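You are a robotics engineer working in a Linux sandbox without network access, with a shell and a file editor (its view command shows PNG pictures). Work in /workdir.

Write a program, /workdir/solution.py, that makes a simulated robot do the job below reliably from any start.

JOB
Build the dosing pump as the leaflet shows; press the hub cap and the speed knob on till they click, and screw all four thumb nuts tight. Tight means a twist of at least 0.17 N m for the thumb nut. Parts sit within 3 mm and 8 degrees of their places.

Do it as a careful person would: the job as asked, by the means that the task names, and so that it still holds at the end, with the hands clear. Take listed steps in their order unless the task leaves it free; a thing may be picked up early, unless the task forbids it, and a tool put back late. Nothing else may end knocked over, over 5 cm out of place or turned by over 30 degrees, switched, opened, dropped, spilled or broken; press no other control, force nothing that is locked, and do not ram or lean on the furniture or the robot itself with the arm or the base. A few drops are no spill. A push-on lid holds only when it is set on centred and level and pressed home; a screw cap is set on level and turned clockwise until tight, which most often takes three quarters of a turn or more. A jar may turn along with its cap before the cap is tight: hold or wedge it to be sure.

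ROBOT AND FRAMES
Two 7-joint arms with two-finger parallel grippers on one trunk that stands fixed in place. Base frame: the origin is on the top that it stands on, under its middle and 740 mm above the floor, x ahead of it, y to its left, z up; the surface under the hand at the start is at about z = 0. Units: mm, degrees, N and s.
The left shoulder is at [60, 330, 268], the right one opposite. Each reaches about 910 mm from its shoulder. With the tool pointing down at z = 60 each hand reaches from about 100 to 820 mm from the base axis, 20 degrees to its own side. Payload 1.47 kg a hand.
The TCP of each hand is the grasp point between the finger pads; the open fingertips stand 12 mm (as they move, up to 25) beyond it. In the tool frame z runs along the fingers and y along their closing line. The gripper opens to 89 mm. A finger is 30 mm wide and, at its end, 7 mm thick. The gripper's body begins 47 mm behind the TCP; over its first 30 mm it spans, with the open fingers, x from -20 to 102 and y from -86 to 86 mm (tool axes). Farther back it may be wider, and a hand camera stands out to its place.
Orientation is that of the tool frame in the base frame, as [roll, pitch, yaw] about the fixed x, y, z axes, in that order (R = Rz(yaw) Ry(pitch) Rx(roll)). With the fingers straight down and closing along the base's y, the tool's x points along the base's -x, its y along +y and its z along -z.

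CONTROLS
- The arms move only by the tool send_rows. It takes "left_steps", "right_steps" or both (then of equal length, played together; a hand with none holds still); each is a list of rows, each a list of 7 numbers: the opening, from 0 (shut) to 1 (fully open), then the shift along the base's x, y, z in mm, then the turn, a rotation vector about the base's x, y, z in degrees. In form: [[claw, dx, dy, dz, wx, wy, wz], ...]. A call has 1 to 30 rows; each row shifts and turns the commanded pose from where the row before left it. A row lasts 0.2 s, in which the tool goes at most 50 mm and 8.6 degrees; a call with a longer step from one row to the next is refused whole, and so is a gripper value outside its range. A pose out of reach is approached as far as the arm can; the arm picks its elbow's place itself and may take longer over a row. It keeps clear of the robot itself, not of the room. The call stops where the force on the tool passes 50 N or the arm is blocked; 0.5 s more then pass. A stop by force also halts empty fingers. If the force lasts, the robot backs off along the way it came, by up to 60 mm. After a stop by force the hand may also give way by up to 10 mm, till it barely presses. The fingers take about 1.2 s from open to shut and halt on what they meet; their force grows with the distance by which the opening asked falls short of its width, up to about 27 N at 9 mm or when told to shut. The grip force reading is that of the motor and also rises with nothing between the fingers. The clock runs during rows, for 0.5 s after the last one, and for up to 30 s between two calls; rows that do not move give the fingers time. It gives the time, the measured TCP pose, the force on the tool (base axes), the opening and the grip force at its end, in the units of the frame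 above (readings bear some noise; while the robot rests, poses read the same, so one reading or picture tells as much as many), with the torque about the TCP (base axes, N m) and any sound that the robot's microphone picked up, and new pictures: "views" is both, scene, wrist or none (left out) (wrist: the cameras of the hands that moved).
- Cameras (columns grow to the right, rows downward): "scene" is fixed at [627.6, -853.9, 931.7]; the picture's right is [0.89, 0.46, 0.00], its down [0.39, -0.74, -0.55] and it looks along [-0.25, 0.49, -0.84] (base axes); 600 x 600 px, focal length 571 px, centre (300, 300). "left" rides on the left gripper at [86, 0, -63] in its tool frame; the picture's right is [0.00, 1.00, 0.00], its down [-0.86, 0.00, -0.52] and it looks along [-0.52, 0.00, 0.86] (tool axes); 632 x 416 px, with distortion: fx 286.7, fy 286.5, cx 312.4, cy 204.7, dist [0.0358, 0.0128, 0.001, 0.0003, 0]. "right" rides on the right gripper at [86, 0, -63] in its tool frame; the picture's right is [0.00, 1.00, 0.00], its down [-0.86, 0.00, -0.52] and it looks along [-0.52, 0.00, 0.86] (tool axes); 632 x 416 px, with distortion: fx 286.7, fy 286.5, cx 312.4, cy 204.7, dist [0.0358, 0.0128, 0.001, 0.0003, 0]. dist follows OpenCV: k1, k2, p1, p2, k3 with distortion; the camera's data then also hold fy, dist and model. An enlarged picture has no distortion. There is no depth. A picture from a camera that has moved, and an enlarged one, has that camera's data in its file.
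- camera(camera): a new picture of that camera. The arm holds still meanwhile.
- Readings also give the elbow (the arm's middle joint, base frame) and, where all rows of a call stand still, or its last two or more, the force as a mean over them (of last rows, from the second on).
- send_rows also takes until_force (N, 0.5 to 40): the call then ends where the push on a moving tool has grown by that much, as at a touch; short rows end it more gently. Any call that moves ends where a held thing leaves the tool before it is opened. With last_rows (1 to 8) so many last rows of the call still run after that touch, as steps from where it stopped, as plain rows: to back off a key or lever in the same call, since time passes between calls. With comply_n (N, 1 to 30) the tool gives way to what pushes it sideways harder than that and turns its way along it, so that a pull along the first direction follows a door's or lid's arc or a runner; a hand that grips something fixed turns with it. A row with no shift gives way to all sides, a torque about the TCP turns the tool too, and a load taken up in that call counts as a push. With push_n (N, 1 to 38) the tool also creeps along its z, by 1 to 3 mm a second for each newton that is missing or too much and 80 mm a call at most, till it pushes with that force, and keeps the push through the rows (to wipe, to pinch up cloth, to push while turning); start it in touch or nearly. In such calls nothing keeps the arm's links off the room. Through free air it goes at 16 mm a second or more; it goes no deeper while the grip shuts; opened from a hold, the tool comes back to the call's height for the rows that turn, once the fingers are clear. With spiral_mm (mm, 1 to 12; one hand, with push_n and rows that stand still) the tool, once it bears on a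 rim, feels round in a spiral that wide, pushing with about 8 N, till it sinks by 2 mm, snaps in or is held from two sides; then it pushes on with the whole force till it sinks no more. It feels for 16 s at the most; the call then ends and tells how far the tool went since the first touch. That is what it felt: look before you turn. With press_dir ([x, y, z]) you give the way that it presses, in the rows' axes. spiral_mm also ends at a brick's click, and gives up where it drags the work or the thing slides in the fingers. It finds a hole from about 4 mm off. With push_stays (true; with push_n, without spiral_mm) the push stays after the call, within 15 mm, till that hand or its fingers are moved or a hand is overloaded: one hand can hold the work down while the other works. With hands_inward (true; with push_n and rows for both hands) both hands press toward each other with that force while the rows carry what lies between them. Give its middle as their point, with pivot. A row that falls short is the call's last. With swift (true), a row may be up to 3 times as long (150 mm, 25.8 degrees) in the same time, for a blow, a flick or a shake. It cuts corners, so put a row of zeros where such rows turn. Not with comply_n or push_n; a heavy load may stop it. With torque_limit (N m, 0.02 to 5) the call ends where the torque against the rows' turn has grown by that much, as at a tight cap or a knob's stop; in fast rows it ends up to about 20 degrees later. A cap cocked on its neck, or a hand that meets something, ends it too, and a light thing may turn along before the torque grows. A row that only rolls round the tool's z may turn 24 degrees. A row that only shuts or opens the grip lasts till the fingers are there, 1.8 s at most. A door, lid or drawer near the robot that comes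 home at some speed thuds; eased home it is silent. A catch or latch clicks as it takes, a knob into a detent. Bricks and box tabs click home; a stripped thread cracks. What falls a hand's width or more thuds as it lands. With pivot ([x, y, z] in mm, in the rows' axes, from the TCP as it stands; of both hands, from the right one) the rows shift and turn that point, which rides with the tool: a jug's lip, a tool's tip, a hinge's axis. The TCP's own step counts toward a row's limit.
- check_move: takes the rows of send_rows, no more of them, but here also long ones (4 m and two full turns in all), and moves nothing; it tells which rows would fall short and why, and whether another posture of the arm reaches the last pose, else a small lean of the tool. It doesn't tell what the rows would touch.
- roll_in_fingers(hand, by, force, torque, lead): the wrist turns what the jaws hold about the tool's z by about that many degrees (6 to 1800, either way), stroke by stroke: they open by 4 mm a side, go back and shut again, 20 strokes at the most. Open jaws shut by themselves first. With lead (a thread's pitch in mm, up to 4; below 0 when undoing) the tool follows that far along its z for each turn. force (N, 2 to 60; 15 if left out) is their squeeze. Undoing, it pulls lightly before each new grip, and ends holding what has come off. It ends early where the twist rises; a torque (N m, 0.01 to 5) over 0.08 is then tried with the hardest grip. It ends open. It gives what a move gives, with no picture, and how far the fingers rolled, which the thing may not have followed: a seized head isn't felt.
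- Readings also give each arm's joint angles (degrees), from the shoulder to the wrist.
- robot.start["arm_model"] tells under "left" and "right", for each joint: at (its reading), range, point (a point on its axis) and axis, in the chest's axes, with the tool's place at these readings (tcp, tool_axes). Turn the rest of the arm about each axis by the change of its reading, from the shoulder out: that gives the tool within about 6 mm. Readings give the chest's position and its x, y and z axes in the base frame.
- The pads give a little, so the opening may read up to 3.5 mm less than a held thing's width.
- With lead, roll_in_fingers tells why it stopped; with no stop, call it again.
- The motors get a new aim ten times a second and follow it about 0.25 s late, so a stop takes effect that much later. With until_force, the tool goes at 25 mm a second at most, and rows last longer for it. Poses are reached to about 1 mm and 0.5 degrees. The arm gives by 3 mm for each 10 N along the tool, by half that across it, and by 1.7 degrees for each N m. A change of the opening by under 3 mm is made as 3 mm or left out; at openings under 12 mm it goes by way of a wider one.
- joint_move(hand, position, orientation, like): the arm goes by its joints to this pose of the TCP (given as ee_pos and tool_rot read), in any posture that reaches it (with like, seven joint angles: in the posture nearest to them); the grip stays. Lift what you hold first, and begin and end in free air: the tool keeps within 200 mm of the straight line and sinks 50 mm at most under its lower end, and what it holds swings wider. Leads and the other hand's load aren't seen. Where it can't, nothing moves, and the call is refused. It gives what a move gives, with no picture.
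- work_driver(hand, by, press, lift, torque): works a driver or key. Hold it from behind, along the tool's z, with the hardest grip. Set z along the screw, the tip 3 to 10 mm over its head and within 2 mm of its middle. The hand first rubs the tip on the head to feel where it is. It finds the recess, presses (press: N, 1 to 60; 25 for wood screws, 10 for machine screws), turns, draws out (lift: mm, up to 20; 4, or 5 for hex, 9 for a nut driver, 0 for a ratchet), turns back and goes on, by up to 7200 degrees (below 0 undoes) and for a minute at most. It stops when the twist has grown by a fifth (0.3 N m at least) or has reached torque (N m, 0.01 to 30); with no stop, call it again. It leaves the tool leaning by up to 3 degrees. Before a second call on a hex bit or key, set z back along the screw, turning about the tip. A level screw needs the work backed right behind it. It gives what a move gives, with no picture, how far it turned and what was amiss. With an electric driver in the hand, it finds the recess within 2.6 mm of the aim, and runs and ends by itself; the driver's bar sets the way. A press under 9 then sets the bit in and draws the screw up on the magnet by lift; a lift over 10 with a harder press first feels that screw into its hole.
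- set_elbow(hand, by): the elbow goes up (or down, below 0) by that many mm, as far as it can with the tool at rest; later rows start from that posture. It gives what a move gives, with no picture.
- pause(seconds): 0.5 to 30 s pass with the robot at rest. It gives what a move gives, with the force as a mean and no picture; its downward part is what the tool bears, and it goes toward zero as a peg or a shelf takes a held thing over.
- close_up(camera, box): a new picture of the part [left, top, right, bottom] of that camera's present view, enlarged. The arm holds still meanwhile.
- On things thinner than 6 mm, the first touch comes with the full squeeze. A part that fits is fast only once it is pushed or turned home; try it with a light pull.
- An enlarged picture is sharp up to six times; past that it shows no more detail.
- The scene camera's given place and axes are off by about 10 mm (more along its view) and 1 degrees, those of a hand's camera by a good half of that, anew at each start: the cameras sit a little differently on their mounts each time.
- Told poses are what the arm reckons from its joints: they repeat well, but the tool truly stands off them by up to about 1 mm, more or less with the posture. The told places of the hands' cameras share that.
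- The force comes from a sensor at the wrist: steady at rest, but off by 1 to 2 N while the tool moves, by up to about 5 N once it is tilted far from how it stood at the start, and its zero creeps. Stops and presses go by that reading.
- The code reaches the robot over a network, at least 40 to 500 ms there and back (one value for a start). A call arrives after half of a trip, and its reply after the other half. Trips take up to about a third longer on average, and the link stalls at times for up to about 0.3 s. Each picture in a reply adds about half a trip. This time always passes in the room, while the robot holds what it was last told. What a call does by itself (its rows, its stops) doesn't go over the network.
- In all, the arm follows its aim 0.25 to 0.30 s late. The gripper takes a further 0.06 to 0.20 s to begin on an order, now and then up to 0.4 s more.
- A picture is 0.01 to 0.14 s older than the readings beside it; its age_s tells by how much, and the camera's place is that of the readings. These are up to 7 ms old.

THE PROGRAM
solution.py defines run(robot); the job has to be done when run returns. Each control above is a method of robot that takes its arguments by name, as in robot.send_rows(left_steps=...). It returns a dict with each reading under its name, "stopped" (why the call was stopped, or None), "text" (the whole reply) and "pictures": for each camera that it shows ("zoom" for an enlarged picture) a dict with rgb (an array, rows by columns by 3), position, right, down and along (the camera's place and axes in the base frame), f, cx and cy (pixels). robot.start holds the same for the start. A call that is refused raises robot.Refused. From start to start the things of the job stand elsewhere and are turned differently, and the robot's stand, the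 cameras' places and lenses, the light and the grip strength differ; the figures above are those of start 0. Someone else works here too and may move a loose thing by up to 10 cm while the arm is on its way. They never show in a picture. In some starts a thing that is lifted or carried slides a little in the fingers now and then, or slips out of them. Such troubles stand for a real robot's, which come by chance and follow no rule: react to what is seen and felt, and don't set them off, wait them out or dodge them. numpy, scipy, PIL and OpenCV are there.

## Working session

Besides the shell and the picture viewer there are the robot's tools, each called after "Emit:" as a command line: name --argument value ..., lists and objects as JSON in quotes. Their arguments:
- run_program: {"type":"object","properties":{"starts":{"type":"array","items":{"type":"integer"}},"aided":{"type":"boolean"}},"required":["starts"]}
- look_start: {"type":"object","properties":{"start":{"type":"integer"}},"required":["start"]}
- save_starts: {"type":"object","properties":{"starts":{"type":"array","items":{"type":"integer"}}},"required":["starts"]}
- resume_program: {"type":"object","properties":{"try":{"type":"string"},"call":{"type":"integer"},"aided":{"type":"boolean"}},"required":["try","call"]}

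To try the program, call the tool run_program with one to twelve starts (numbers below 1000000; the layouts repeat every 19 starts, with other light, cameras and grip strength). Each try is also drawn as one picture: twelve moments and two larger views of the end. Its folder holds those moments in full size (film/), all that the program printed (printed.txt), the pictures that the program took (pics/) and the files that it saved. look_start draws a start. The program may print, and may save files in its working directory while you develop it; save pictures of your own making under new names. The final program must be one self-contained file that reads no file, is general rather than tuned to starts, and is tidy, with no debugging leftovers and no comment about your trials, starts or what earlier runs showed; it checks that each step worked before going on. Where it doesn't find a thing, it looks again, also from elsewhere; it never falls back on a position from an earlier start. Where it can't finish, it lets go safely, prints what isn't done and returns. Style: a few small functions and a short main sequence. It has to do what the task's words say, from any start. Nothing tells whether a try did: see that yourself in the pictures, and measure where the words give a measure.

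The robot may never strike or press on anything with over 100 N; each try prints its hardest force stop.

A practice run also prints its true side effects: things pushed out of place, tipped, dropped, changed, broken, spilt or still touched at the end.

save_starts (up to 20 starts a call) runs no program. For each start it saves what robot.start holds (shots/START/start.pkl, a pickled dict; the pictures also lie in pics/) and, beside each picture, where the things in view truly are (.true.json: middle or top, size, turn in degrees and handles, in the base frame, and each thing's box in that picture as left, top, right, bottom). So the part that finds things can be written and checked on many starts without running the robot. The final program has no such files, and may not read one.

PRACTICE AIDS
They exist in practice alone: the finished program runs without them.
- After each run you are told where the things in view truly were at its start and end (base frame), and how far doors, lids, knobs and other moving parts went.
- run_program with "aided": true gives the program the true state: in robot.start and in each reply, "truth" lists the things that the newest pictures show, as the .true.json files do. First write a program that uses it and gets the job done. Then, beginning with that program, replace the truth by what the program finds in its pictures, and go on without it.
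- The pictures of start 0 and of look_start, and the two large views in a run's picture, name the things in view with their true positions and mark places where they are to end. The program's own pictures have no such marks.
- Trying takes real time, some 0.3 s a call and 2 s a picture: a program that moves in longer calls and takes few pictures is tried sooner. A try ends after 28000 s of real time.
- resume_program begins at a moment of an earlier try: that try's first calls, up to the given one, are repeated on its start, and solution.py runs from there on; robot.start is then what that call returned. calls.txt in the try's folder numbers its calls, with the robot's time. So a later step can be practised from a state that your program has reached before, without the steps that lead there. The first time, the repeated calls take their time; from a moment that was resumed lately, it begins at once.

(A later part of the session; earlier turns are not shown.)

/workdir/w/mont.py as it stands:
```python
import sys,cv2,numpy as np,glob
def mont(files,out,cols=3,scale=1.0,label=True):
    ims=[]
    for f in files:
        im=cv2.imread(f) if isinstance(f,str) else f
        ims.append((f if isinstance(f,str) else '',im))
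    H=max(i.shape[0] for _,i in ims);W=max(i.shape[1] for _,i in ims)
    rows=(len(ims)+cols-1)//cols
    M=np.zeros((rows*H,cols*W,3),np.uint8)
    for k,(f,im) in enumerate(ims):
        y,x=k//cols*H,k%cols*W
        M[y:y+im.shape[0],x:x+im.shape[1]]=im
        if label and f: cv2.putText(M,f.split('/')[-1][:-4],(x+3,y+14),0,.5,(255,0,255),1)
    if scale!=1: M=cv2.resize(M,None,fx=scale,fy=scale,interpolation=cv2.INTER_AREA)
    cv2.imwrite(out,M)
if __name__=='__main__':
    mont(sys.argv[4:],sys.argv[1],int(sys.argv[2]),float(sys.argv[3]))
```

Emit:
run_program --starts '[285,286,287,289,290,292,295,296,297,298,299,300]'

```text
start 285: the program ran to its end; ended at 1236 s after 680 calls; force stops 0; side effects: none; picture: runs/059_start285/film.png
truly, at the start (base frame, mm): pump motor middle [307.0, -331.0, 69.0], turned -59.0 degrees; thrust washer middle [318.0, -79.0, 22.0], turned -48.0 degrees; drive disc middle [221.0, 29.0, 25.0], turned -48.0 degrees; roller pin middle [169.0, -18.0, 22.0], turned -48.0 degrees; roller middle [297.0, 39.0, 10.0], turned -30.0 degrees; roller pin middle [202.0, -55.0, 22.0], turned -48.0 degrees; roller middle [409.0, -272.0, 10.0], turned 71.0 degrees; roller pin middle [235.0, -92.0, 22.0], turned -48.0 degrees; roller middle [417.0, -180.0, 10.0], turned -148.0 degrees; keeper disc middle [271.0, -27.0, 24.0], turned -48.0 degrees; track housing middle [534.0, -311.0, 28.0], turned -115.0 degrees; inlet fitting middle [509.0, -541.0, 15.0], turned -129.0 degrees; outlet fitting middle [733.0, -569.0, 15.0], turned 27.0 degrees; pump cover middle [666.0, -399.0, 30.0], turned -41.0 degrees; speed knob middle [456.0, -390.0, 9.0], turned 128.0 degrees; thumb nut middle [783.0, -539.0, 8.0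], turned -49.0 degrees
truly, at the end (base frame, mm): pump motor middle [307.0, -331.0, 69.0], turned -59.0 degrees; drive disc middle [292.0, -305.0, 70.0], turned -179.0 degrees; roller pin middle [310.0, -295.0, 87.0], turned -78.0 degrees; roller middle [310.0, -295.0, 85.0], turned -106.0 degrees; roller pin middle [274.0, -295.0, 87.0], turned -138.0 degrees; roller middle [293.0, -327.0, 85.0], turned 161.0 degrees; roller pin middle [292.0, -327.0, 87.0], turned -33.0 degrees; roller middle [274.0, -295.0, 85.0], turned 152.0 degrees; keeper disc middle [292.0, -306.0, 98.0], turned -59.0 degrees; track housing middle [534.0, -311.0, 28.0], turned -115.0 degrees; inlet fitting middle [509.0, -541.0, 15.0], turned -129.0 degrees; outlet fitting middle [733.0, -569.0, 15.0], turned 27.0 degrees; pump cover middle [666.0, -399.0, 30.0], turned -41.0 degrees; speed knob middle [456.0, -390.0, 9.0], turned 128.0 degrees; thumb nut middle [783.0, -539.0, 8.0], turned -49.0 degrees; thumb nut middle [721.0, -302.0, 8.0], turned 100.0 degrees
Trying again, since the hub cap was not gripped.
Stopped, since the hub cap was not found. Not done: hub cap, track housing, inlet fitting, outlet fitting, cover, thumb nut, thumb nut, thumb nut, thumb nut, speed knob

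start 286: the program ran to its end; ended at 2090 s after 924 calls; force stops 0; side effects: none; picture: runs/059_start286/film.png
truly, at the start (base frame, mm): pump motor middle [333.0, -313.0, 69.0], turned 81.0 degrees; thrust washer middle [297.0, -108.0, 22.0], turned -48.0 degrees; drive disc middle [200.0, 0.0, 25.0], turned -48.0 degrees; roller pin middle [148.0, -47.0, 22.0], turned -48.0 degrees; roller middle [367.0, -73.0, 9.0], turned 132.0 degrees; roller pin middle [181.0, -85.0, 22.0], turned -48.0 degrees; roller pin middle [215.0, -122.0, 22.0], turned -48.0 degrees; roller middle [444.0, -175.0, 10.0], turned 81.0 degrees; track housing middle [454.0, -440.0, 28.0], turned 133.0 degrees; inlet fitting middle [596.0, -342.0, 15.0], turned 126.0 degrees; outlet fitting middle [633.0, -583.0, 27.0], turned 164.0 degrees; pump cover middle [635.0, -458.0, 30.0], turned -45.0 degrees; hub cap middle [79.0, -163.0, 7.0], turned 176.0 degrees; speed knob middle [103.0, -209.0, 9.0], turned -165.0 degrees; thumb nut middle [753.0, -446.0, 8.0], turned -43.0 degrees; thumb nut middle [478.0, -566.0, 8.0], turned -62.0 degrees
truly, at the end (base frame, mm): pump motor middle [332.0, -313.0, 69.0], turned 80.0 degrees; roller middle [341.0, -327.0, 85.0], turned -135.0 degrees; roller pin middle [334.0, -362.0, 87.0], turned -2.0 degrees; roller middle [307.0, -338.0, 85.0], turned 86.0 degrees; keeper disc middle [327.0, -342.0, 98.0], turned -160.0 degrees; track housing middle [328.0, -342.0, 90.0], turned 80.0 degrees; inlet fitting middle [383.0, -370.0, 102.0], turned 80.0 degrees; outlet fitting middle [389.0, -335.0, 102.0], turned 80.0 degrees; pump cover middle [327.0, -343.0, 128.0], turned -10.0 degrees; hub cap middle [327.0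, -342.0, 110.0], turned -65.0 degrees; speed knob middle [343.0, -250.0, 72.0], turned -96.0 degrees; thumb nut middle [294.0, -296.0, 131.0], turned -109.0 degrees; thumb nut middle [281.0, -375.0, 131.0], turned -145.0 degrees; thumb nut middle [373.0, -310.0, 131.0], turned -30.0 degrees; thumb nut middle [360.0, -389.0, 131.0], turned 26.0 degrees; dosing pump leaflet middle [542.0, -46.0, 133.0], turned -46.0 degrees
Trying again, since the hub cap was not gripped.
Trying again, since the thumb nut is not tight yet.
Trying again, since the arm stopped in row 2 (right hand): the arm was blocked (arm near the robot's body); the commanded pose is now the measured one.
The pump is built.

start 287: the program ran to its end; ended at 1824 s after 746 calls; force stops 0; side effects: none; picture: runs/059_start287/film.png
truly, at the start (base frame, mm): pump motor middle [280.0, -396.0, 69.0], turned -134.0 degrees; thrust washer middle [280.0, -187.0, 22.0], turned -50.0 degrees; roller pin middle [133.0, -122.0, 22.0], turned -50.0 degrees; roller middle [185.0, -294.0, 22.0], turned -101.0 degrees; roller pin middle [165.0, -160.0, 22.0], turned -50.0 degrees; roller middle [215.0, -262.0, 22.0], turned 162.0 degrees; roller pin middle [197.0, -198.0, 22.0], turned -50.0 degrees; roller middle [238.0, 29.0, 10.0], turned 17.0 degrees; keeper disc middle [234.0, -134.0, 24.0], turned -50.0 degrees; track housing middle [491.0, -372.0, 28.0], turned 43.0 degrees; inlet fitting middle [464.0, -615.0, 15.0], turned 76.0 degrees; outlet fitting middle [776.0, -582.0, 15.0], turned 40.0 degrees; pump cover middle [659.0, -483.0, 30.0], turned -46.0 degrees; hub cap middle [-12.0, -260.0, 7.0], turned 131.0 degrees; speed knob middle [139.0, 59.0, 9.0], turned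 171.0 degrees; thumb nut middle [427.0, -259.0, 8.0], turned -24.0 degrees
truly, at the end (base frame, mm): pump motor middle [280.0, -396.0, 69.0], turned -134.0 degrees; keeper disc middle [302.0, -374.0, 98.0], turned -134.0 degrees; track housing middle [302.0, -374.0, 90.0], turned -134.0 degrees; inlet fitting middle [272.0, -320.0, 102.0], turned -134.0 degrees; outlet fitting middle [247.0, -346.0, 102.0], turned -134.0 degrees; pump cover middle [302.0, -375.0, 128.0], turned -44.0 degrees; hub cap middle [301.0, -375.0, 110.0], turned 1.0 degrees; speed knob middle [236.0, -443.0, 72.0], turned 142.0 degrees; thumb nut middle [358.0, -373.0, 131.0], turned -70.0 degrees; thumb nut middle [245.0, -376.0, 131.0], turned 20.0 degrees; thumb nut middle [302.0, -431.0, 131.0], turned -166.0 degrees; thumb nut middle [300.0, -318.0, 131.0], turned 93.0 degrees; cover parts board middle [637.0, -539.0, 10.0], turned -46.0 degrees
The pump is built.

start 289: the program ran to its end; ended at 1917 s after 830 calls; force stops 0; side effects: none; picture: runs/059_start289/film.png
truly, at the start (base frame, mm): pump motor middle [261.0, -340.0, 69.0], turned 35.0 degrees; thrust washer middle [255.0, -122.0, 22.0], turned -46.0 degrees; roller pin middle [105.0, -65.0, 22.0], turned -46.0 degrees; roller pin middle [139.0, -101.0, 22.0], turned -46.0 degrees; roller middle [284.0, 26.0, 10.0], turned 76.0 degrees; roller pin middle [174.0, -138.0, 22.0], turned -46.0 degrees; roller middle [75.0, -216.0, 10.0], turned 63.0 degrees; keeper disc middle [207.0, -71.0, 24.0], turned -46.0 degrees; track housing middle [446.0, -232.0, 28.0], turned -38.0 degrees; inlet fitting middle [603.0, -547.0, 27.0], turned -134.0 degrees; outlet fitting middle [735.0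, -585.0, 15.0], turned -135.0 degrees; pump cover middle [653.0, -438.0, 30.0], turned -46.0 degrees; hub cap middle [398.0, -140.0, 7.0], turned 66.0 degrees; speed knob middle [138.0, -254.0, 9.0], turned 48.0 degrees; thumb nut middle [694.0, -602.0, 8.0], turned 128.0 degrees; thumb nut middle [511.0, -639.0, 8.0], turned 96.0 degrees
truly, at the end (base frame, mm): pump motor middle [261.0, -340.0, 69.0], turned 35.0 degrees; keeper disc middle [237.0, -357.0, 98.0], turned 155.0 degrees; track housing middle [238.0, -357.0, 90.0], turned 35.0 degrees; inlet fitting middle [256.0, -416.0, 102.0], turned 35.0 degrees; outlet fitting middle [286.0, -396.0, 102.0], turned 35.0 degrees; pump cover middle [237.0, -357.0, 128.0], turned -55.0 degrees; hub cap middle [237.0, -357.0, 110.0], turned 86.0 degrees; speed knob middle [314.0, -303.0, 72.0], turned 28.0 degrees; thumb nut middle [227.0, -413.0, 131.0], turned 116.0 degrees; thumb nut middle [292.0, -367.0, 131.0], turned 84.0 degrees; thumb nut middle [181.0, -347.0, 131.0], turned -145.0 degrees; thumb nut middle [246.0, -301.0, 131.0], turned 135.0 degrees; dosing pump leaflet middle [566.0, -56.0, 133.0], turned -53.0 degrees; cover parts board middle [631.0, -494.0, 10.0], turned -46.0 degrees
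The pump is built.

start 290: the program ran to its end; ended at 2013 s after 794 calls; force stops 0; side effects: none; picture: runs/059_start290/film.png
truly, at the start (base frame, mm): pump motor middle [500.0, -261.0, 69.0], turned -57.0 degrees; thrust washer middle [339.0, -100.0, 22.0], turned -48.0 degrees; drive disc middle [241.0, 7.0, 25.0], turned -48.0 degrees; roller pin middle [189.0, -40.0, 22.0], turned -48.0 degrees; roller pin middle [223.0, -77.0, 22.0], turned -48.0 degrees; roller middle [276.0, -255.0, 9.0], turned -143.0 degrees; roller pin middle [257.0, -114.0, 22.0], turned -48.0 degrees; keeper disc middle [292.0, -48.0, 24.0], turned -48.0 degrees; track housing middle [317.0, -305.0, 28.0], turned -133.0 degrees; inlet fitting middle [712.0, -330.0, 15.0], turned -110.0 degrees; outlet fitting middle [588.0, -621.0, 15.0], turned -141.0 degrees; pump cover middle [670.0, -423.0, 30.0], turned -45.0 degrees; hub cap middle [329.0, 36.0, 7.0], turned 107.0 degrees; speed knob middle [170.0, 94.0, 9.0], turned 113.0 degrees; thumb nut middle [724.0, -573.0, 8.0], turned -120.0 degrees; thumb nut middle [418.0, -460.0, 8.0], turned 95.0 degrees
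truly, at the end (base frame, mm): pump motor middle [500.0, -261.0, 69.0], turned -57.0 degrees; thrust washer middle [485.0, -235.0, 64.0], turned -150.0 degrees; drive disc middle [485.0, -235.0, 70.0], turned -177.0 degrees; roller pin middle [503.0, -224.0, 87.0], turned -77.0 degrees; roller pin middle [466.0, -225.0, 87.0], turned -136.0 degrees; roller middle [486.0, -256.0, 85.0], turned 17.0 degrees; roller pin middle [486.0, -256.0, 87.0], turned -15.0 degrees; keeper disc middle [485.0, -236.0, 98.0], turned -58.0 degrees; track housing middle [485.0, -236.0, 90.0], turned -57.0 degrees; inlet fitting middle [425.0, -252.0, 102.0], turned -57.0 degrees; outlet fitting middle [445.0, -283.0, 102.0], turned -57.0 degrees; pump cover middle [485.0, -235.0, 128.0], turned -58.0 degrees; hub cap middle [484.0, -235.0, 110.0], turned 42.0 degrees; speed knob middle [535.0, -314.0, 72.0], turned -4.0 degrees; thumb nut middle [540.0, -247.0, 131.0], turned -90.0 degrees; thumb nut middle [429.0, -223.0, 131.0], turned 95.0 degrees
Trying again, since the hub cap was not gripped.
The pump is built.

start 292: the program ran to its end; ended at 1732 s after 967 calls; force stops 0; side effects: none; picture: runs/059_start292/film.png
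truly, at the start (base frame, mm): pump motor middle [387.0, -298.0, 69.0], turned 139.0 degrees; thrust washer middle [276.0, -120.0, 22.0], turned -45.0 degrees; drive disc middle [173.0, -18.0, 25.0], turned -45.0 degrees; roller pin middle [124.0, -67.0, 22.0], turned -45.0 degrees; roller middle [261.0, -173.0, 22.0], turned 92.0 degrees; roller pin middle [159.0, -102.0, 22.0], turned -45.0 degrees; roller middle [39.0, -155.0, 10.0], turned 134.0 degrees; roller pin middle [194.0, -138.0, 22.0], turned -45.0 degrees; roller middle [322.0, -69.0, 10.0], turned 2.0 degrees; keeper disc middle [226.0, -71.0, 24.0], turned -45.0 degrees; track housing middle [219.0, -385.0, 28.0], turned -107.0 degrees; inlet fitting middle [558.0, -361.0, 15.0], turned -92.0 degrees; outlet fitting middle [720.0, -407.0, 15.0], turned -42.0 degrees; pump cover middle [631.0, -461.0, 30.0], turned -44.0 degrees; hub cap middle [252.0, -1.0, 7.0], turned 144.0 degrees; speed knob middle [127.0, -264.0, 9.0], turned 162.0 degrees
truly, at the end (base frame, mm): pump motor middle [387.0, -298.0, 69.0], turned 139.0 degrees; roller pin middle [430.0, -322.0, 87.0], turned -177.0 degrees; roller middle [403.0, -298.0, 85.0], turned -132.0 degrees; roller pin middle [403.0, -298.0, 87.0], turned -174.0 degrees; keeper disc middle [410.0, -318.0, 98.0], turned -100.0 degrees; track housing middle [410.0, -318.0, 90.0], turned 139.0 degrees; inlet fitting middle [463.0, -285.0, 102.0], turned 139.0 degrees; outlet fitting middle [435.0, -262.0, 102.0], turned 139.0 degrees; pump cover middle [410.0, -318.0, 128.0], turned -41.0 degrees; hub cap middle [410.0, -318.0, 111.0], turned -47.0 degrees; speed knob middle [338.0, -257.0, 72.0], turned 93.0 degrees; thumb nut middle [353.0, -322.0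, 131.0], turned 91.0 degrees; thumb nut middle [414.0, -374.0, 131.0], turned 179.0 degrees; thumb nut middle [405.0, -261.0, 131.0], turned 43.0 degrees; thumb nut middle [466.0, -314.0, 131.0], turned -43.0 degrees; dosing pump leaflet middle [488.0, -1.0, 133.0], turned -35.0 degrees
The pump is built.

start 295: the program ran to its end; ended at 1831 s after 909 calls; force stops 0; side effects: none; picture: runs/059_start295/film.png
truly, at the start (base frame, mm): pump motor middle [332.0, -304.0, 69.0], turned -45.0 degrees; thrust washer middle [276.0, -120.0, 22.0], turned -45.0 degrees; drive disc middle [173.0, -18.0, 25.0], turned -45.0 degrees; roller middle [187.0, 73.0, 10.0], turned -53.0 degrees; roller pin middle [159.0, -102.0, 22.0], turned -45.0 degrees; roller middle [147.0, -258.0, 9.0], turned -53.0 degrees; roller pin middle [194.0, -138.0, 22.0], turned -45.0 degrees; roller middle [124.0, -225.0, 10.0], turned 179.0 degrees; keeper disc middle [226.0, -71.0, 24.0], turned -45.0 degrees; track housing middle [452.0, -418.0, 28.0], turned -41.0 degrees; inlet fitting middle [735.0, -423.0, 15.0], turned -152.0 degrees; outlet fitting middle [363.0, -514.0, 15.0], turned 99.0 degrees; pump cover middle [654.0, -449.0, 30.0], turned -47.0 degrees; hub cap middle [196.0, -388.0, 7.0], turned 175.0 degrees; speed knob middle [395.0, -179.0, 9.0], turned 33.0 degrees; thumb nut middle [762.0, -551.0, 8.0], turned -59.0 degrees
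truly, at the end (base frame, mm): pump motor middle [332.0, -304.0, 69.0], turned -45.0 degrees; thrust washer middle [311.0, -283.0, 64.0], turned -136.0 degrees; drive disc middle [311.0, -283.0, 70.0], turned -47.0 degrees; roller middle [327.0, -268.0, 85.0], turned -83.0 degrees; roller pin middle [317.0, -303.0, 87.0], turned -17.0 degrees; keeper disc middle [311.0, -282.0, 98.0], turned -45.0 degrees; track housing middle [312.0, -283.0, 90.0], turned -45.0 degrees; inlet fitting middle [257.0, -312.0, 102.0], turned -45.0 degrees; outlet fitting middle [283.0, -338.0, 102.0], turned -45.0 degrees; pump cover middle [312.0, -283.0, 128.0], turned -45.0 degrees; hub cap middle [311.0, -283.0, 110.0], turned -137.0 degrees; speed knob middle [377.0, -350.0, 72.0], turned -41.0 degrees; thumb nut middle [311.0, -339.0, 131.0], turned -44.0 degrees; thumb nut middle [367.0, -283.0, 131.0], turned -28.0 degrees; thumb nut middle [311.0, -226.0, 131.0], turned -11.0 degrees; thumb nut middle [254.0, -282.0, 131.0], turned 67.0 degrees
Trying again, since the part has slipped out of the fingers.
The pump is built.

start 296: the program ran to its end; ended at 2239 s after 871 calls; force stops 0; side effects: none; picture: runs/059_start296/film.png
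truly, at the start (base frame, mm): pump motor middle [332.0, -304.0, 69.0], turned -45.0 degrees; thrust washer middle [269.0, -105.0, 22.0], turned -44.0 degrees; roller middle [103.0, -209.0, 10.0], turned -121.0 degrees; roller middle [199.0, -340.0, 10.0], turned 144.0 degrees; keeper disc middle [219.0, -57.0, 24.0], turned -44.0 degrees; track housing middle [505.0, -407.0, 28.0], turned -32.0 degrees; inlet fitting middle [420.0, -535.0, 15.0], turned -149.0 degrees; outlet fitting middle [563.0, -669.0, 11.0], turned -116.0 degrees; pump cover middle [651.0, -491.0, 30.0], turned -41.0 degrees; hub cap middle [425.0, -253.0, 7.0], turned 74.0 degrees; speed knob middle [273.0, -380.0, 9.0], turned 74.0 degrees; thumb nut middle [686.0, -353.0, 8.0], turned -112.0 degrees; thumb nut middle [538.0, -560.0, 20.0], turned 9.0 degrees; thumb nut middle [764.0, -432.0, 8.0], turned -102.0 degrees; thumb nut middle [633.0, -700.0, 12.0], turned -163.0 degrees; dosing pump leaflet middle [548.0, -73.0, 133.0], turned -29.0 degrees
truly, at the end (base frame, mm): pump motor middle [332.0, -304.0, 69.0], turned -45.0 degrees; thrust washer middle [311.0, -283.0, 64.0], turned -133.0 degrees; keeper disc middle [311.0, -283.0, 98.0], turned -46.0 degrees; track housing middle [311.0, -283.0, 90.0], turned -45.0 degrees; inlet fitting middle [256.0, -312.0, 102.0], turned -45.0 degrees; outlet fitting middle [282.0, -338.0, 102.0], turned -45.0 degrees; pump cover middle [311.0, -283.0, 128.0], turned -45.0 degrees; hub cap middle [311.0, -283.0, 110.0], turned 29.0 degrees; speed knob middle [377.0, -350.0, 72.0], turned 154.0 degrees; thumb nut middle [311.0, -226.0, 131.0], turned -126.0 degrees; thumb nut middle [367.0, -283.0, 131.0], turned 20.0 degrees; thumb nut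 middle [254.0, -282.0, 131.0], turned -77.0 degrees; thumb nut middle [310.0, -339.0, 131.0], turned -12.0 degrees; dosing pump leaflet middle [548.0, -73.0, 133.0], turned -29.0 degrees; cover parts board middle [633.0, -548.0, 10.0], turned -41.0 degrees
Trying again, since the part has slipped out of the fingers.
Trying again, since the part has slipped out of the fingers.
Trying again, since the part has slipped out of the fingers.
The pump is built.

start 297: the program ran to its end; ended at 1775 s after 806 calls; force stops 0; side effects: none; picture: runs/059_start297/film.png
truly, at the start (base frame, mm): pump motor middle [280.0, -359.0, 69.0], turned 128.0 degrees; thrust washer middle [270.0, -124.0, 22.0], turned -46.0 degrees; drive disc middle [170.0, -19.0, 25.0], turned -46.0 degrees; roller pin middle [154.0, -104.0, 22.0], turned -46.0 degrees; roller pin middle [188.0, -140.0, 22.0], turned -46.0 degrees; keeper disc middle [221.0, -73.0, 24.0], turned -46.0 degrees; track housing middle [447.0, -441.0, 28.0], turned -46.0 degrees; inlet fitting middle [771.0, -519.0, 9.0], turned -130.0 degrees; outlet fitting middle [511.0, -634.0, 15.0], turned 105.0 degrees; pump cover middle [668.0, -413.0, 30.0], turned -42.0 degrees; hub cap middle [533.0, -404.0, 7.0], turned 174.0 degrees; speed knob middle [418.0, -159.0, 9.0], turned 172.0 degrees; thumb nut middle [620.0, -490.0, 20.0], turned -46.0 degrees; thumb nut middle [424.0, -566.0, 8.0], turned -24.0 degrees; thumb nut middle [552.0, -338.0, 8.0], turned -5.0 degrees; thumb nut middle [376.0, -511.0, 8.0], turned 25.0 degrees
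truly, at the end (base frame, mm): pump motor middle [280.0, -359.0, 69.0], turned 128.0 degrees; thrust washer middle [299.0, -383.0, 64.0], turned -143.0 degrees; keeper disc middle [299.0, -383.0, 98.0], turned -111.0 degrees; track housing middle [298.0, -384.0, 90.0], turned 128.0 degrees; inlet fitting middle [356.0, -360.0, 102.0], turned 128.0 degrees; outlet fitting middle [334.0, -333.0, 102.0], turned 128.0 degrees; pump cover middle [299.0, -383.0, 128.0], turned -52.0 degrees; hub cap middle [299.0, -383.0, 110.0], turned 153.0 degrees; speed knob middle [240.0, -309.0, 72.0], turned 152.0 degrees; thumb nut middle [355.0, -389.0, 131.0], turned -58.0 degrees; thumb nut middle [292.0, -439.0, 131.0], turned -61.0 degrees; thumb nut middle [242.0, -376.0, 131.0], turned -47.0 degrees; thumb nut middle [305.0, -326.0, 131.0], turned 35.0 degrees; dosing pump leaflet middle [533.0, -32.0, 133.0], turned -53.0 degrees; cover parts board middle [649.0, -470.0, 10.0], turned -42.0 degrees
Trying again, since the part has slipped out of the fingers.
Trying again, since the outlet fitting was not gripped.
The pump is built.

start 298: the program ran to its end; ended at 1959 s after 977 calls; force stops 0; side effects: none; picture: runs/059_start298/film.png
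truly, at the start (base frame, mm): pump motor middle [322.0, -295.0, 69.0], turned -45.0 degrees; thrust washer middle [266.0, -88.0, 22.0], turned -45.0 degrees; drive disc middle [164.0, 14.0, 25.0], turned -45.0 degrees; roller middle [187.0, -296.0, 10.0], turned -63.0 degrees; roller middle [199.0, -336.0, 10.0], turned -138.0 degrees; roller middle [300.0, -114.0, 22.0], turned -19.0 degrees; keeper disc middle [217.0, -39.0, 24.0], turned -45.0 degrees; track housing middle [474.0, -403.0, 28.0], turned -32.0 degrees; inlet fitting middle [508.0, -558.0, 27.0], turned 113.0 degrees; outlet fitting middle [598.0, -333.0, 15.0], turned 56.0 degrees; pump cover middle [635.0, -458.0, 30.0], turned -45.0 degrees; hub cap middle [355.0, 43.0, 7.0], turned -164.0 degrees; thumb nut middle [807.0, -527.0, 8.0], turned 139.0 degrees; thumb nut middle [546.0, -263.0, 8.0], turned -141.0 degrees; thumb nut middle [670.0, -619.0, 8.0], turned 93.0 degrees; thumb nut middle [443.0, -262.0, 8.0], turned 49.0 degrees
truly, at the end (base frame, mm): pump motor middle [322.0, -295.0, 69.0], turned -45.0 degrees; thrust washer middle [301.0, -273.0, 64.0], turned -60.0 degrees; roller middle [280.0, -268.0, 85.0], turned -74.0 degrees; roller middle [316.0, -258.0, 85.0], turned -19.0 degrees; keeper disc middle [301.0, -273.0, 98.0], turned -45.0 degrees; track housing middle [301.0, -273.0, 90.0], turned -45.0 degrees; inlet fitting middle [246.0, -302.0, 102.0], turned -45.0 degrees; outlet fitting middle [272.0, -328.0, 102.0], turned -45.0 degrees; pump cover middle [300.0, -274.0, 128.0], turned -45.0 degrees; hub cap middle [300.0, -274.0, 110.0], turned 76.0 degrees; speed knob middle [367.0, -340.0, 72.0], turned -41.0 degrees; thumb nut middle [301.0, -330.0, 131.0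], turned 128.0 degrees; thumb nut middle [357.0, -273.0, 131.0], turned -109.0 degrees; thumb nut middle [244.0, -274.0, 131.0], turned 130.0 degrees; thumb nut middle [300.0, -217.0, 131.0], turned -13.0 degrees; dosing pump leaflet middle [595.0, -105.0, 133.0], turned -45.0 degrees
Trying again, since the roller was not gripped.
The pump is built.

start 299: the program ran to its end; ended at 1604 s after 701 calls; force stops 0; side effects: none; picture: runs/059_start299/film.png
truly, at the start (base frame, mm): pump motor middle [322.0, -311.0, 69.0], turned -49.0 degrees; thrust washer middle [276.0, -120.0, 22.0], turned -45.0 degrees; drive disc middle [173.0, -18.0, 25.0], turned -45.0 degrees; roller pin middle [124.0, -67.0, 22.0], turned -45.0 degrees; roller pin middle [159.0, -102.0, 22.0], turned -45.0 degrees; roller middle [325.0, -148.0, 10.0], turned 71.0 degrees; roller pin middle [194.0, -138.0, 22.0], turned -45.0 degrees; roller middle [363.0, -165.0, 10.0], turned -81.0 degrees; keeper disc middle [226.0, -71.0, 24.0], turned -45.0 degrees; track housing middle [455.0, -456.0, 28.0], turned -48.0 degrees; inlet fitting middle [639.0, -333.0, 15.0], turned 148.0 degrees; outlet fitting middle [615.0, -567.0, 27.0], turned -135.0 degrees; pump cover middle [634.0, -479.0, 30.0], turned -43.0 degrees; hub cap middle [173.0, -168.0, 19.0], turned -42.0 degrees; speed knob middle [219.0, -371.0, 9.0], turned -55.0 degrees; thumb nut middle [559.0, -396.0, 8.0], turned -69.0 degrees
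truly, at the end (base frame, mm): pump motor middle [322.0, -311.0, 69.0], turned -49.0 degrees; thrust washer middle [302.0, -289.0, 64.0], turned -138.0 degrees; roller middle [319.0, -275.0, 85.0], turned 127.0 degrees; roller middle [283.0, -282.0, 85.0], turned -56.0 degrees; keeper disc middle [302.0, -289.0, 98.0], turned -49.0 degrees; track housing middle [302.0, -289.0, 90.0], turned -49.0 degrees; inlet fitting middle [246.0, -315.0, 102.0], turned -49.0 degrees; outlet fitting middle [270.0, -342.0, 102.0], turned -49.0 degrees; pump cover middle [302.0, -288.0, 128.0], turned -49.0 degrees; hub cap middle [302.0, -289.0, 111.0], turned -91.0 degrees; speed knob middle [364.0, -359.0, 72.0], turned 3.0 degrees; thumb nut middle [245.0, -285.0, 131.0], turned -35.0 degrees; thumb nut middle [298.0, -345.0, 131.0], turned -86.0 degrees; thumb nut middle [358.0, -292.0, 131.0], turned -39.0 degrees; thumb nut middle [305.0, -232.0, 131.0], turned 135.0 degrees; cover parts board middle [615.0, -536.0, 10.0], turned -43.0 degrees
The pump is built.

start 300: the program ran to its end; ended at 1867 s after 822 calls; force stops 0; side effects: none; picture: runs/059_start300/film.png
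truly, at the start (base frame, mm): pump motor middle [354.0, -285.0, 69.0], turned -70.0 degrees; thrust washer middle [276.0, -120.0, 22.0], turned -45.0 degrees; drive disc middle [173.0, -18.0, 25.0], turned -45.0 degrees; roller pin middle [124.0, -67.0, 22.0], turned -45.0 degrees; roller middle [318.0, -77.0, 10.0], turned 102.0 degrees; roller pin middle [159.0, -102.0, 22.0], turned -45.0 degrees; roller middle [288.0, -2.0, 10.0], turned -158.0 degrees; roller pin middle [194.0, -138.0, 22.0], turned -45.0 degrees; roller middle [57.0, -173.0, 10.0], turned 6.0 degrees; keeper disc middle [226.0, -71.0, 24.0], turned -45.0 degrees; track housing middle [436.0, -475.0, 28.0], turned -43.0 degrees; inlet fitting middle [764.0, -588.0, 9.0], turned -97.0 degrees; outlet fitting middle [566.0, -686.0, 27.0], turned -89.0 degrees; pump cover middle [627.0, -543.0, 30.0], turned -55.0 degrees; hub cap middle [406.0, -105.0, 7.0], turned -123.0 degrees; speed knob middle [241.0, 29.0, 9.0], turned 94.0 degrees
truly, at the end (base frame, mm): pump motor middle [354.0, -285.0, 69.0], turned -70.0 degrees; thrust washer middle [345.0, -257.0, 64.0], turned -71.0 degrees; roller middle [365.0, -250.0, 85.0], turned 77.0 degrees; roller middle [330.0, -242.0, 85.0], turned 27.0 degrees; roller pin middle [340.0, -277.0, 87.0], turned -42.0 degrees; keeper disc middle [345.0, -256.0, 98.0], turned -71.0 degrees; track housing middle [344.0, -256.0, 90.0], turned -71.0 degrees; inlet fitting middle [283.0, -259.0, 102.0], turned -71.0 degrees; outlet fitting middle [294.0, -292.0, 102.0], turned -71.0 degrees; pump cover middle [344.0, -257.0, 128.0], turned -70.0 degrees; hub cap middle [344.0, -257.0, 110.0], turned -88.0 degrees; speed knob middle [376.0, -345.0, 72.0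], turned -7.0 degrees; thumb nut middle [293.0, -232.0, 131.0], turned -53.0 degrees; thumb nut middle [368.0, -206.0, 131.0], turned -40.0 degrees; thumb nut middle [395.0, -281.0, 131.0], turned 119.0 degrees; dosing pump leaflet middle [556.0, -43.0, 133.0], turned -40.0 degrees
Trying again, since the thumb nut was not gripped.
The pump is built.
```

View /workdir/runs/059_start285/film.png

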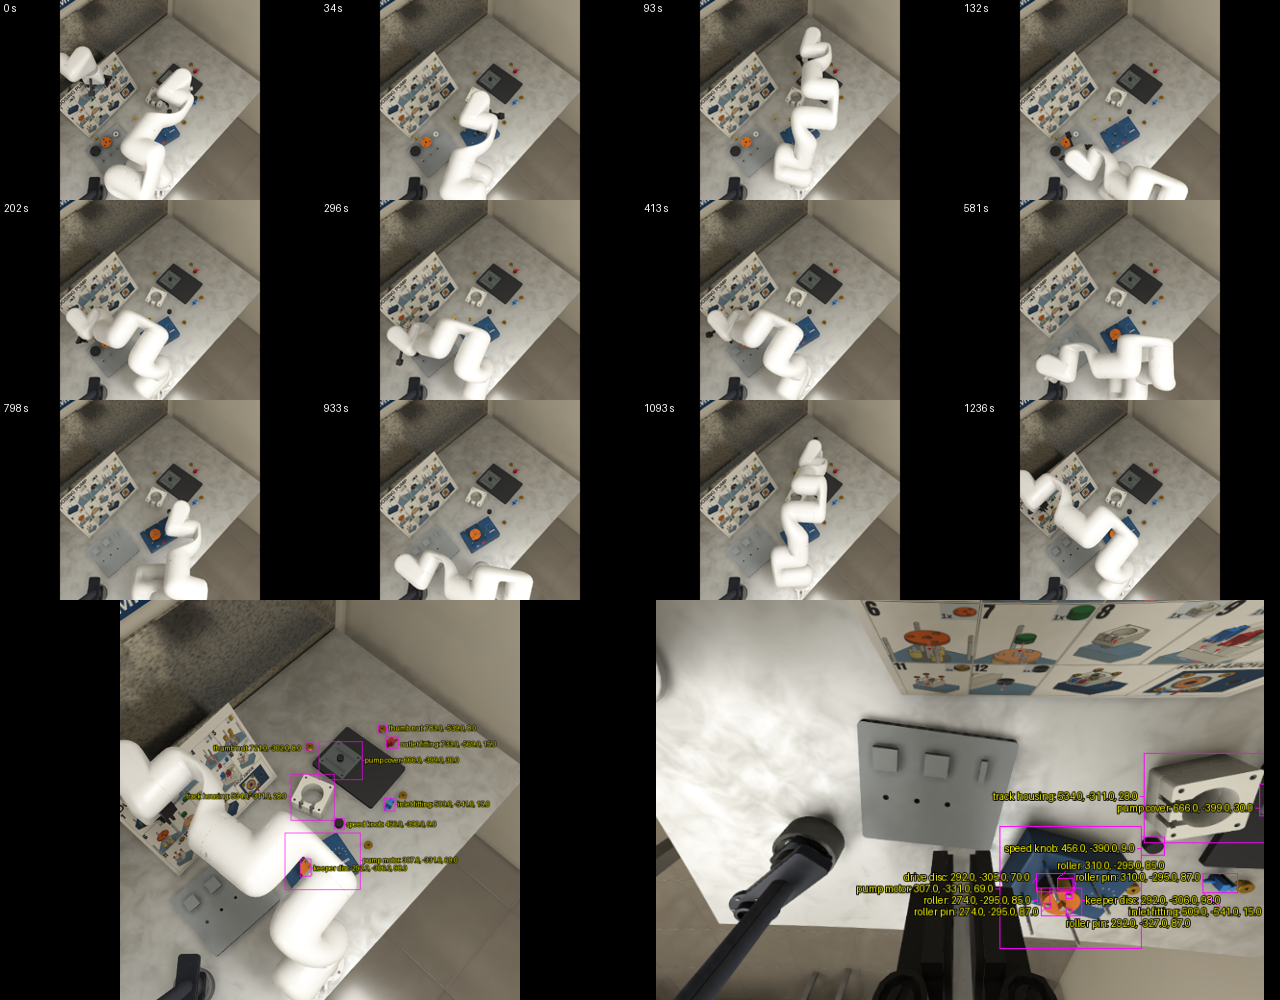

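```bash
cd /workdir; ls runs/059_start285 runs/059_start285/film; ls runs/059_start285/pics | wc -l; ls runs/059_start285/pics | tail -130 | grep png | tr '\n' ' '; cat runs/059_start286/printed.txt; grep -n "roll_in\|joint_move" runs/059_start286/calls.txt | tail -32 | tr '\n' ';'; tail -3 runs/059_start286/calls.txt
```

```text
runs/059_start285:
calls.txt
film
film.png
pics
printed.txt
solution.py

runs/059_start285/film:
00_0s.png
01_34s.png
02_93s.png
03_132s.png
04_202s.png
05_296s.png
06_413s.png
07_581s.png
08_798s.png
09_933s.png
10_1093s.png
11_1236s.png
356
481_zoom.png 485_zoom.png 488_zoom.png 491_zoom.png 494_zoom.png 497_zoom.png 500_zoom.png 505_right.png 509_right.png 512_right.png 515_right.png 518_right.png 521_right.png 524_right.png 528_zoom.png 532_zoom.png 535_zoom.png 539_zoom.png 542_zoom.png 547_zoom.png 550_zoom.png 553_zoom.png 558_zoom.png 566_zoom.png 569_zoom.png 576_zoom.png 581_zoom.png 586_zoom.png 591_zoom.png 594_zoom.png 599_zoom.png 602_zoom.png 606_zoom.png 610_zoom.png 613_zoom.png 616_zoom.png 619_zoom.png 622_zoom.png 625_zoom.png 628_zoom.png 631_zoom.png 636_right.png 639_right.png 642_right.png 645_right.png 648_right.png 651_right.png 654_right.png 658_zoom.png 661_zoom.png 664_zoom.png 667_zoom.png 676_zoom.png 679_zoom.png 682_zoom.png 686_zoom.png 690_zoom.png 693_zoom.png 696_zoom.png 699_zoom.png 702_zoom.png 708_zoom.png 714_zoom.png 718_zoom.png 721_zoom.png Trying again, since the hub cap was not gripped.
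Trying again, since the thumb nut is not tight yet.
Trying again, since the arm stopped in row 2 (right hand): the arm was blocked (arm near the robot's body); the commanded pose is now the measured one.
The pump is built.
328:328 619.7 s joint_move;397:397 732.5 s joint_move;445:445 823.0 s joint_move;473:473 868.6 s joint_move;639:639 1173.4 s roll_in_fingers;640:640 1234.4 s roll_in_fingers;641:641 1259.8 s roll_in_fingers;646:646 1271.8 s joint_move;677:677 1379.2 s roll_in_fingers;678:678 1441.0 s roll_in_fingers;679:679 1475.8 s roll_in_fingers;684:684 1484.1 s joint_move;714:714 1590.0 s roll_in_fingers;715:715 1651.6 s roll_in_fingers;716:716 1654.6 s roll_in_fingers;795:795 1696.4 s joint_move;800:800 1702.4 s joint_move;808:808 1738.1 s roll_in_fingers;809:809 1751.5 s roll_in_fingers;815:815 1765.4 s joint_move;823:823 1785.3 s roll_in_fingers;828:828 1794.3 s joint_move;858:858 1897.2 s roll_in_fingers;859:859 1959.5 s roll_in_fingers;860:860 1983.9 s roll_in_fingers;865:865 1992.9 s joint_move;924:924 2090.0 s joint_move;922 2085.8 s send_rows
923 2088.8 s send_rows
924 2090.0 s joint_move
```

```bash
cd /workdir; ls runs/059_start285/pics | grep png | tr '\n' ' ' | cut -c900-2200; echo; sed -n 330,400p runs/059_start285/calls.txt | awk '{printf "%s:%s:%s ",$1,$2,$4}'
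```

```text
om.png 302_zoom.png 303_zoom.png 310_zoom.png 317_zoom.png 325_zoom.png 326_zoom.png 327_zoom.png 334_zoom.png 342_zoom.png 349_zoom.png 350_zoom.png 351_zoom.png 358_zoom.png 364_zoom.png 377_zoom.png 380_right.png 383_right.png 386_zoom.png 390_zoom.png 394_zoom.png 399_zoom.png 403_zoom.png 406_zoom.png 410_zoom.png 413_zoom.png 416_zoom.png 419_zoom.png 422_zoom.png 426_zoom.png 429_zoom.png 434_zoom.png 437_zoom.png 440_zoom.png 443_zoom.png 449_zoom.png 452_zoom.png 455_zoom.png 459_zoom.png 462_zoom.png 466_zoom.png 469_zoom.png 472_zoom.png 475_zoom.png 478_zoom.png 481_zoom.png 485_zoom.png 488_zoom.png 491_zoom.png 494_zoom.png 497_zoom.png 500_zoom.png 505_right.png 509_right.png 512_right.png 515_right.png 518_right.png 521_right.png 524_right.png 528_zoom.png 532_zoom.png 535_zoom.png 539_zoom.png 542_zoom.png 547_zoom.png 550_zoom.png 553_zoom.png 558_zoom.png 566_zoom.png 569_zoom.png 576_zoom.png 581_zoom.png 586_zoom.png 591_zoom.png 594_zoom.png 599_zoom.png 602_zoom.png 606_zoom.png 610_zoom.png 613_zoom.png 616_zoom.png 619_zoom.png 622_zoom.png 625_zoom.png 628_zoom.png 631_zoom.png 636_right.png 639_right.png 642_right.png 645_right.png 648_right.png 651_right.png 654_right.png 658_zoom.png 661_zoom.png 664_zoom.png 667_zoom.png 676_zoom.png 679_zoom.png 682_

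330:541.7:send_rows 331:544.5:send_rows 332:547.5:send_rows 333:549.5:joint_move 334:549.9:check_move 335:553.5:send_rows 336:553.6:close_up 337:556.6:check_move 338:559.6:send_rows 339:559.7:camera 340:560.1:check_move 341:562.9:send_rows 342:563.0:camera 343:564.8:check_move 344:567.1:send_rows 345:567.2:close_up 346:572.4:check_move 347:574.8:send_rows 348:576.1:set_elbow 349:576.2:close_up 350:581.4:check_move 351:582.8:send_rows 352:582.9:close_up 353:588.0:check_move 354:591.4:send_rows 355:594.0:send_rows 356:595.9:set_elbow 357:596.0:close_up 358:598.6:check_move 359:602.4:send_rows 360:604.6:send_rows 361:604.7:close_up 362:607.4:check_move 363:608.4:send_rows 364:608.5:close_up 365:611.1:check_move 366:613.1:send_rows 367:613.2:close_up 368:618.1:check_move 369:619.6:send_rows 370:619.7:close_up 371:622.5:check_move 372:625.5:send_rows 373:625.6:close_up 374:628.5:check_move 375:630.8:send_rows 376:630.9:close_up 377:636.2:check_move 378:637.6:send_rows 379:637.7:close_up 380:644.2:check_move 381:645.6:send_rows 382:645.8:close_up 383:648.7:check_move 384:650.1:send_rows 385:650.2:close_up 386:653.6:check_move 387:658.0:send_rows 388:659.4:set_elbow 389:660.3:send_rows 390:660.4:close_up 391:663.5:check_move 392:665.5:send_rows 393:665.6:close_up 394:669.2:check_move 395:670.9:send_rows 396:671.0:close_up 397:674.3:check_move 398:676.3:send_rows 399:676.5:close_up 400:679.9:check_move 
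```

```bash
cd /workdir; p=runs/059_start285/pics; python3 w/mont.py /tmp/m.jpg 4 0.62 $p/{358,364,377}_zoom.png $p/380_right.png $p/383_right.png $p/{386,390,394}_zoom.png $p/{518,521,524,654}_right.png; sed -n 312,336p runs/059_start285/calls.txt | awk '{printf "%s:%s:%s ",$1,$2,$4}'
```

```text
312:513.8:close_up 313:515.1:send_rows 314:517.3:send_rows 315:520.0:send_rows 316:521.4:send_rows 317:522.8:send_rows 318:522.9:close_up 319:524.6:send_rows 320:527.0:check_move 321:528.0:send_rows 322:528.2:check_move 323:530.5:send_rows 324:530.6:close_up 325:531.7:send_rows 326:534.9:send_rows 327:536.6:send_rows 328:537.6:send_rows 329:539.1:send_rows 330:541.7:send_rows 331:544.5:send_rows 332:547.5:send_rows 333:549.5:joint_move 334:549.9:check_move 335:553.5:send_rows 336:553.6:close_up 
```

View /tmp/m.jpg

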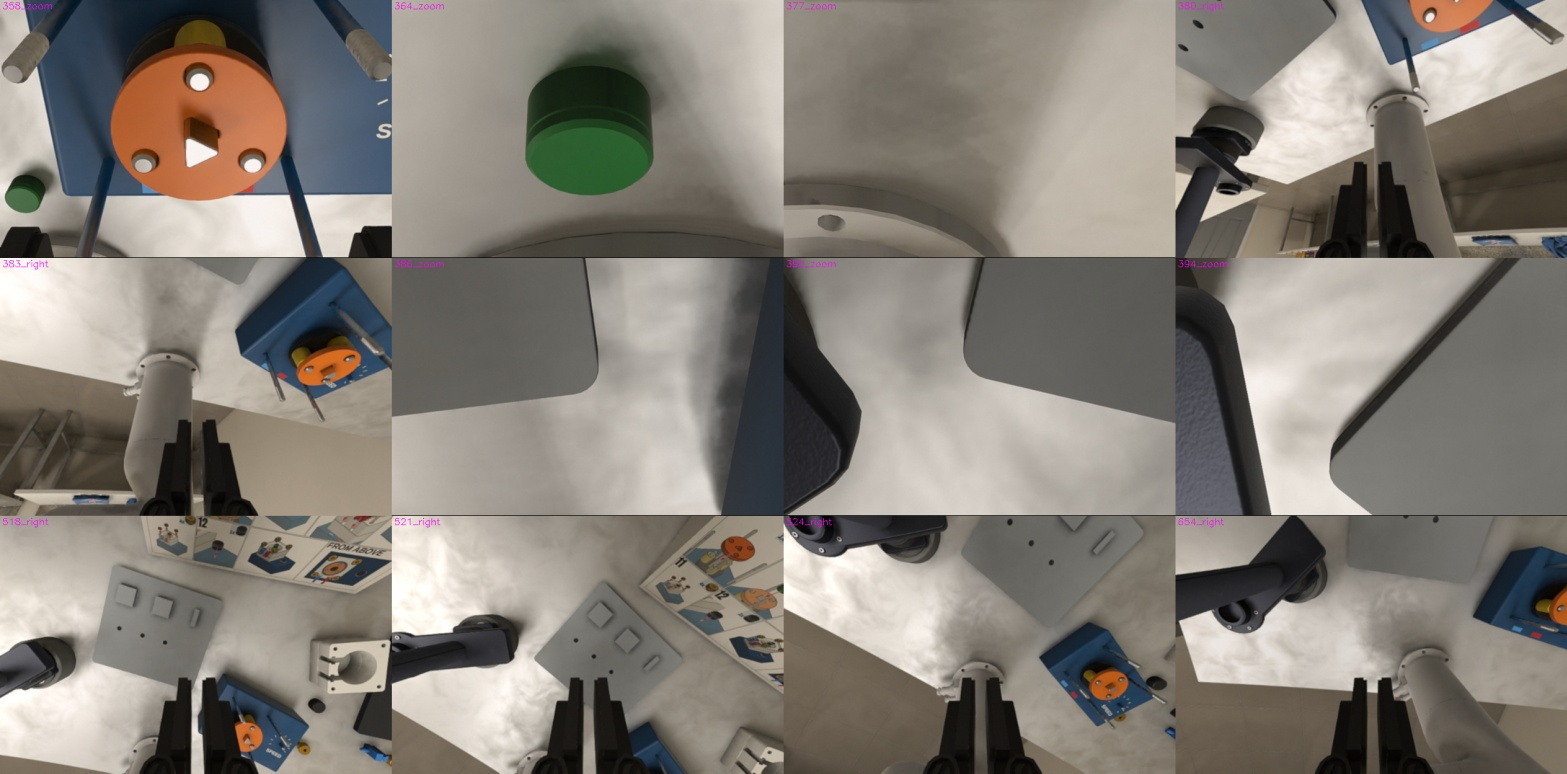

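```bash
cd /workdir; p=runs/059_start285/film; python3 w/mont.py /tmp/m.jpg 3 1 $p/03_132s.png $p/08_798s.png $p/09_933s.png $p/07_581s.png $p/10_1093s.png $p/11_1236s.png; python3 - <<'E'
import cv2,numpy as np,glob
for f in sorted(glob.glob('/workdir/runs/059_start285/pics/*.png')+glob.glob('/workdir/runs/059_start285/film/*.png')):
    n=f.split('/')[-1]
    if 'pics' in f and int(n[:3])<355: continue
    im=cv2.imread(f); h,s,v=cv2.split(cv2.cvtColor(im,cv2.COLOR_BGR2HSV))
    m=((h>45)&(h<80)&(s>90)&(v>20)).astype(np.uint8)
    k,lab,st,c=cv2.connectedComponentsWithStats(m)
    big=[(int(a[4]),tuple(int(x) for x in cc)) for a,cc in zip(st[1:],c[1:]) if a[4]>12]
    if big: print(n,sorted(big)[::-1][:3])
E
```

```text
00_0s.png [(20, (184, 198)), (18, (183, 213))]
01_34s.png [(15, (184, 198)), (15, (183, 213))]
02_93s.png [(15, (184, 198)), (15, (183, 213))]
03_132s.png [(16, (184, 198)), (15, (183, 213))]
04_202s.png [(17, (184, 198)), (16, (183, 213))]
05_296s.png [(16, (184, 198)), (15, (183, 213))]
06_413s.png [(16, (184, 198)), (16, (183, 213))]
07_581s.png [(15, (184, 198)), (15, (183, 213))]
08_798s.png [(16, (184, 198)), (15, (183, 213))]
09_933s.png [(15, (183, 213)), (14, (184, 198))]
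10_1093s.png [(15, (184, 198)), (15, (183, 213))]
11_1236s.png [(20, (184, 198)), (18, (183, 213))]
358_zoom.png [(1411, (48, 302))]
364_zoom.png [(35174, (317, 210))]
521_right.png [(60, (627, 117))]
645_right.png [(180, (7, 182))]
```

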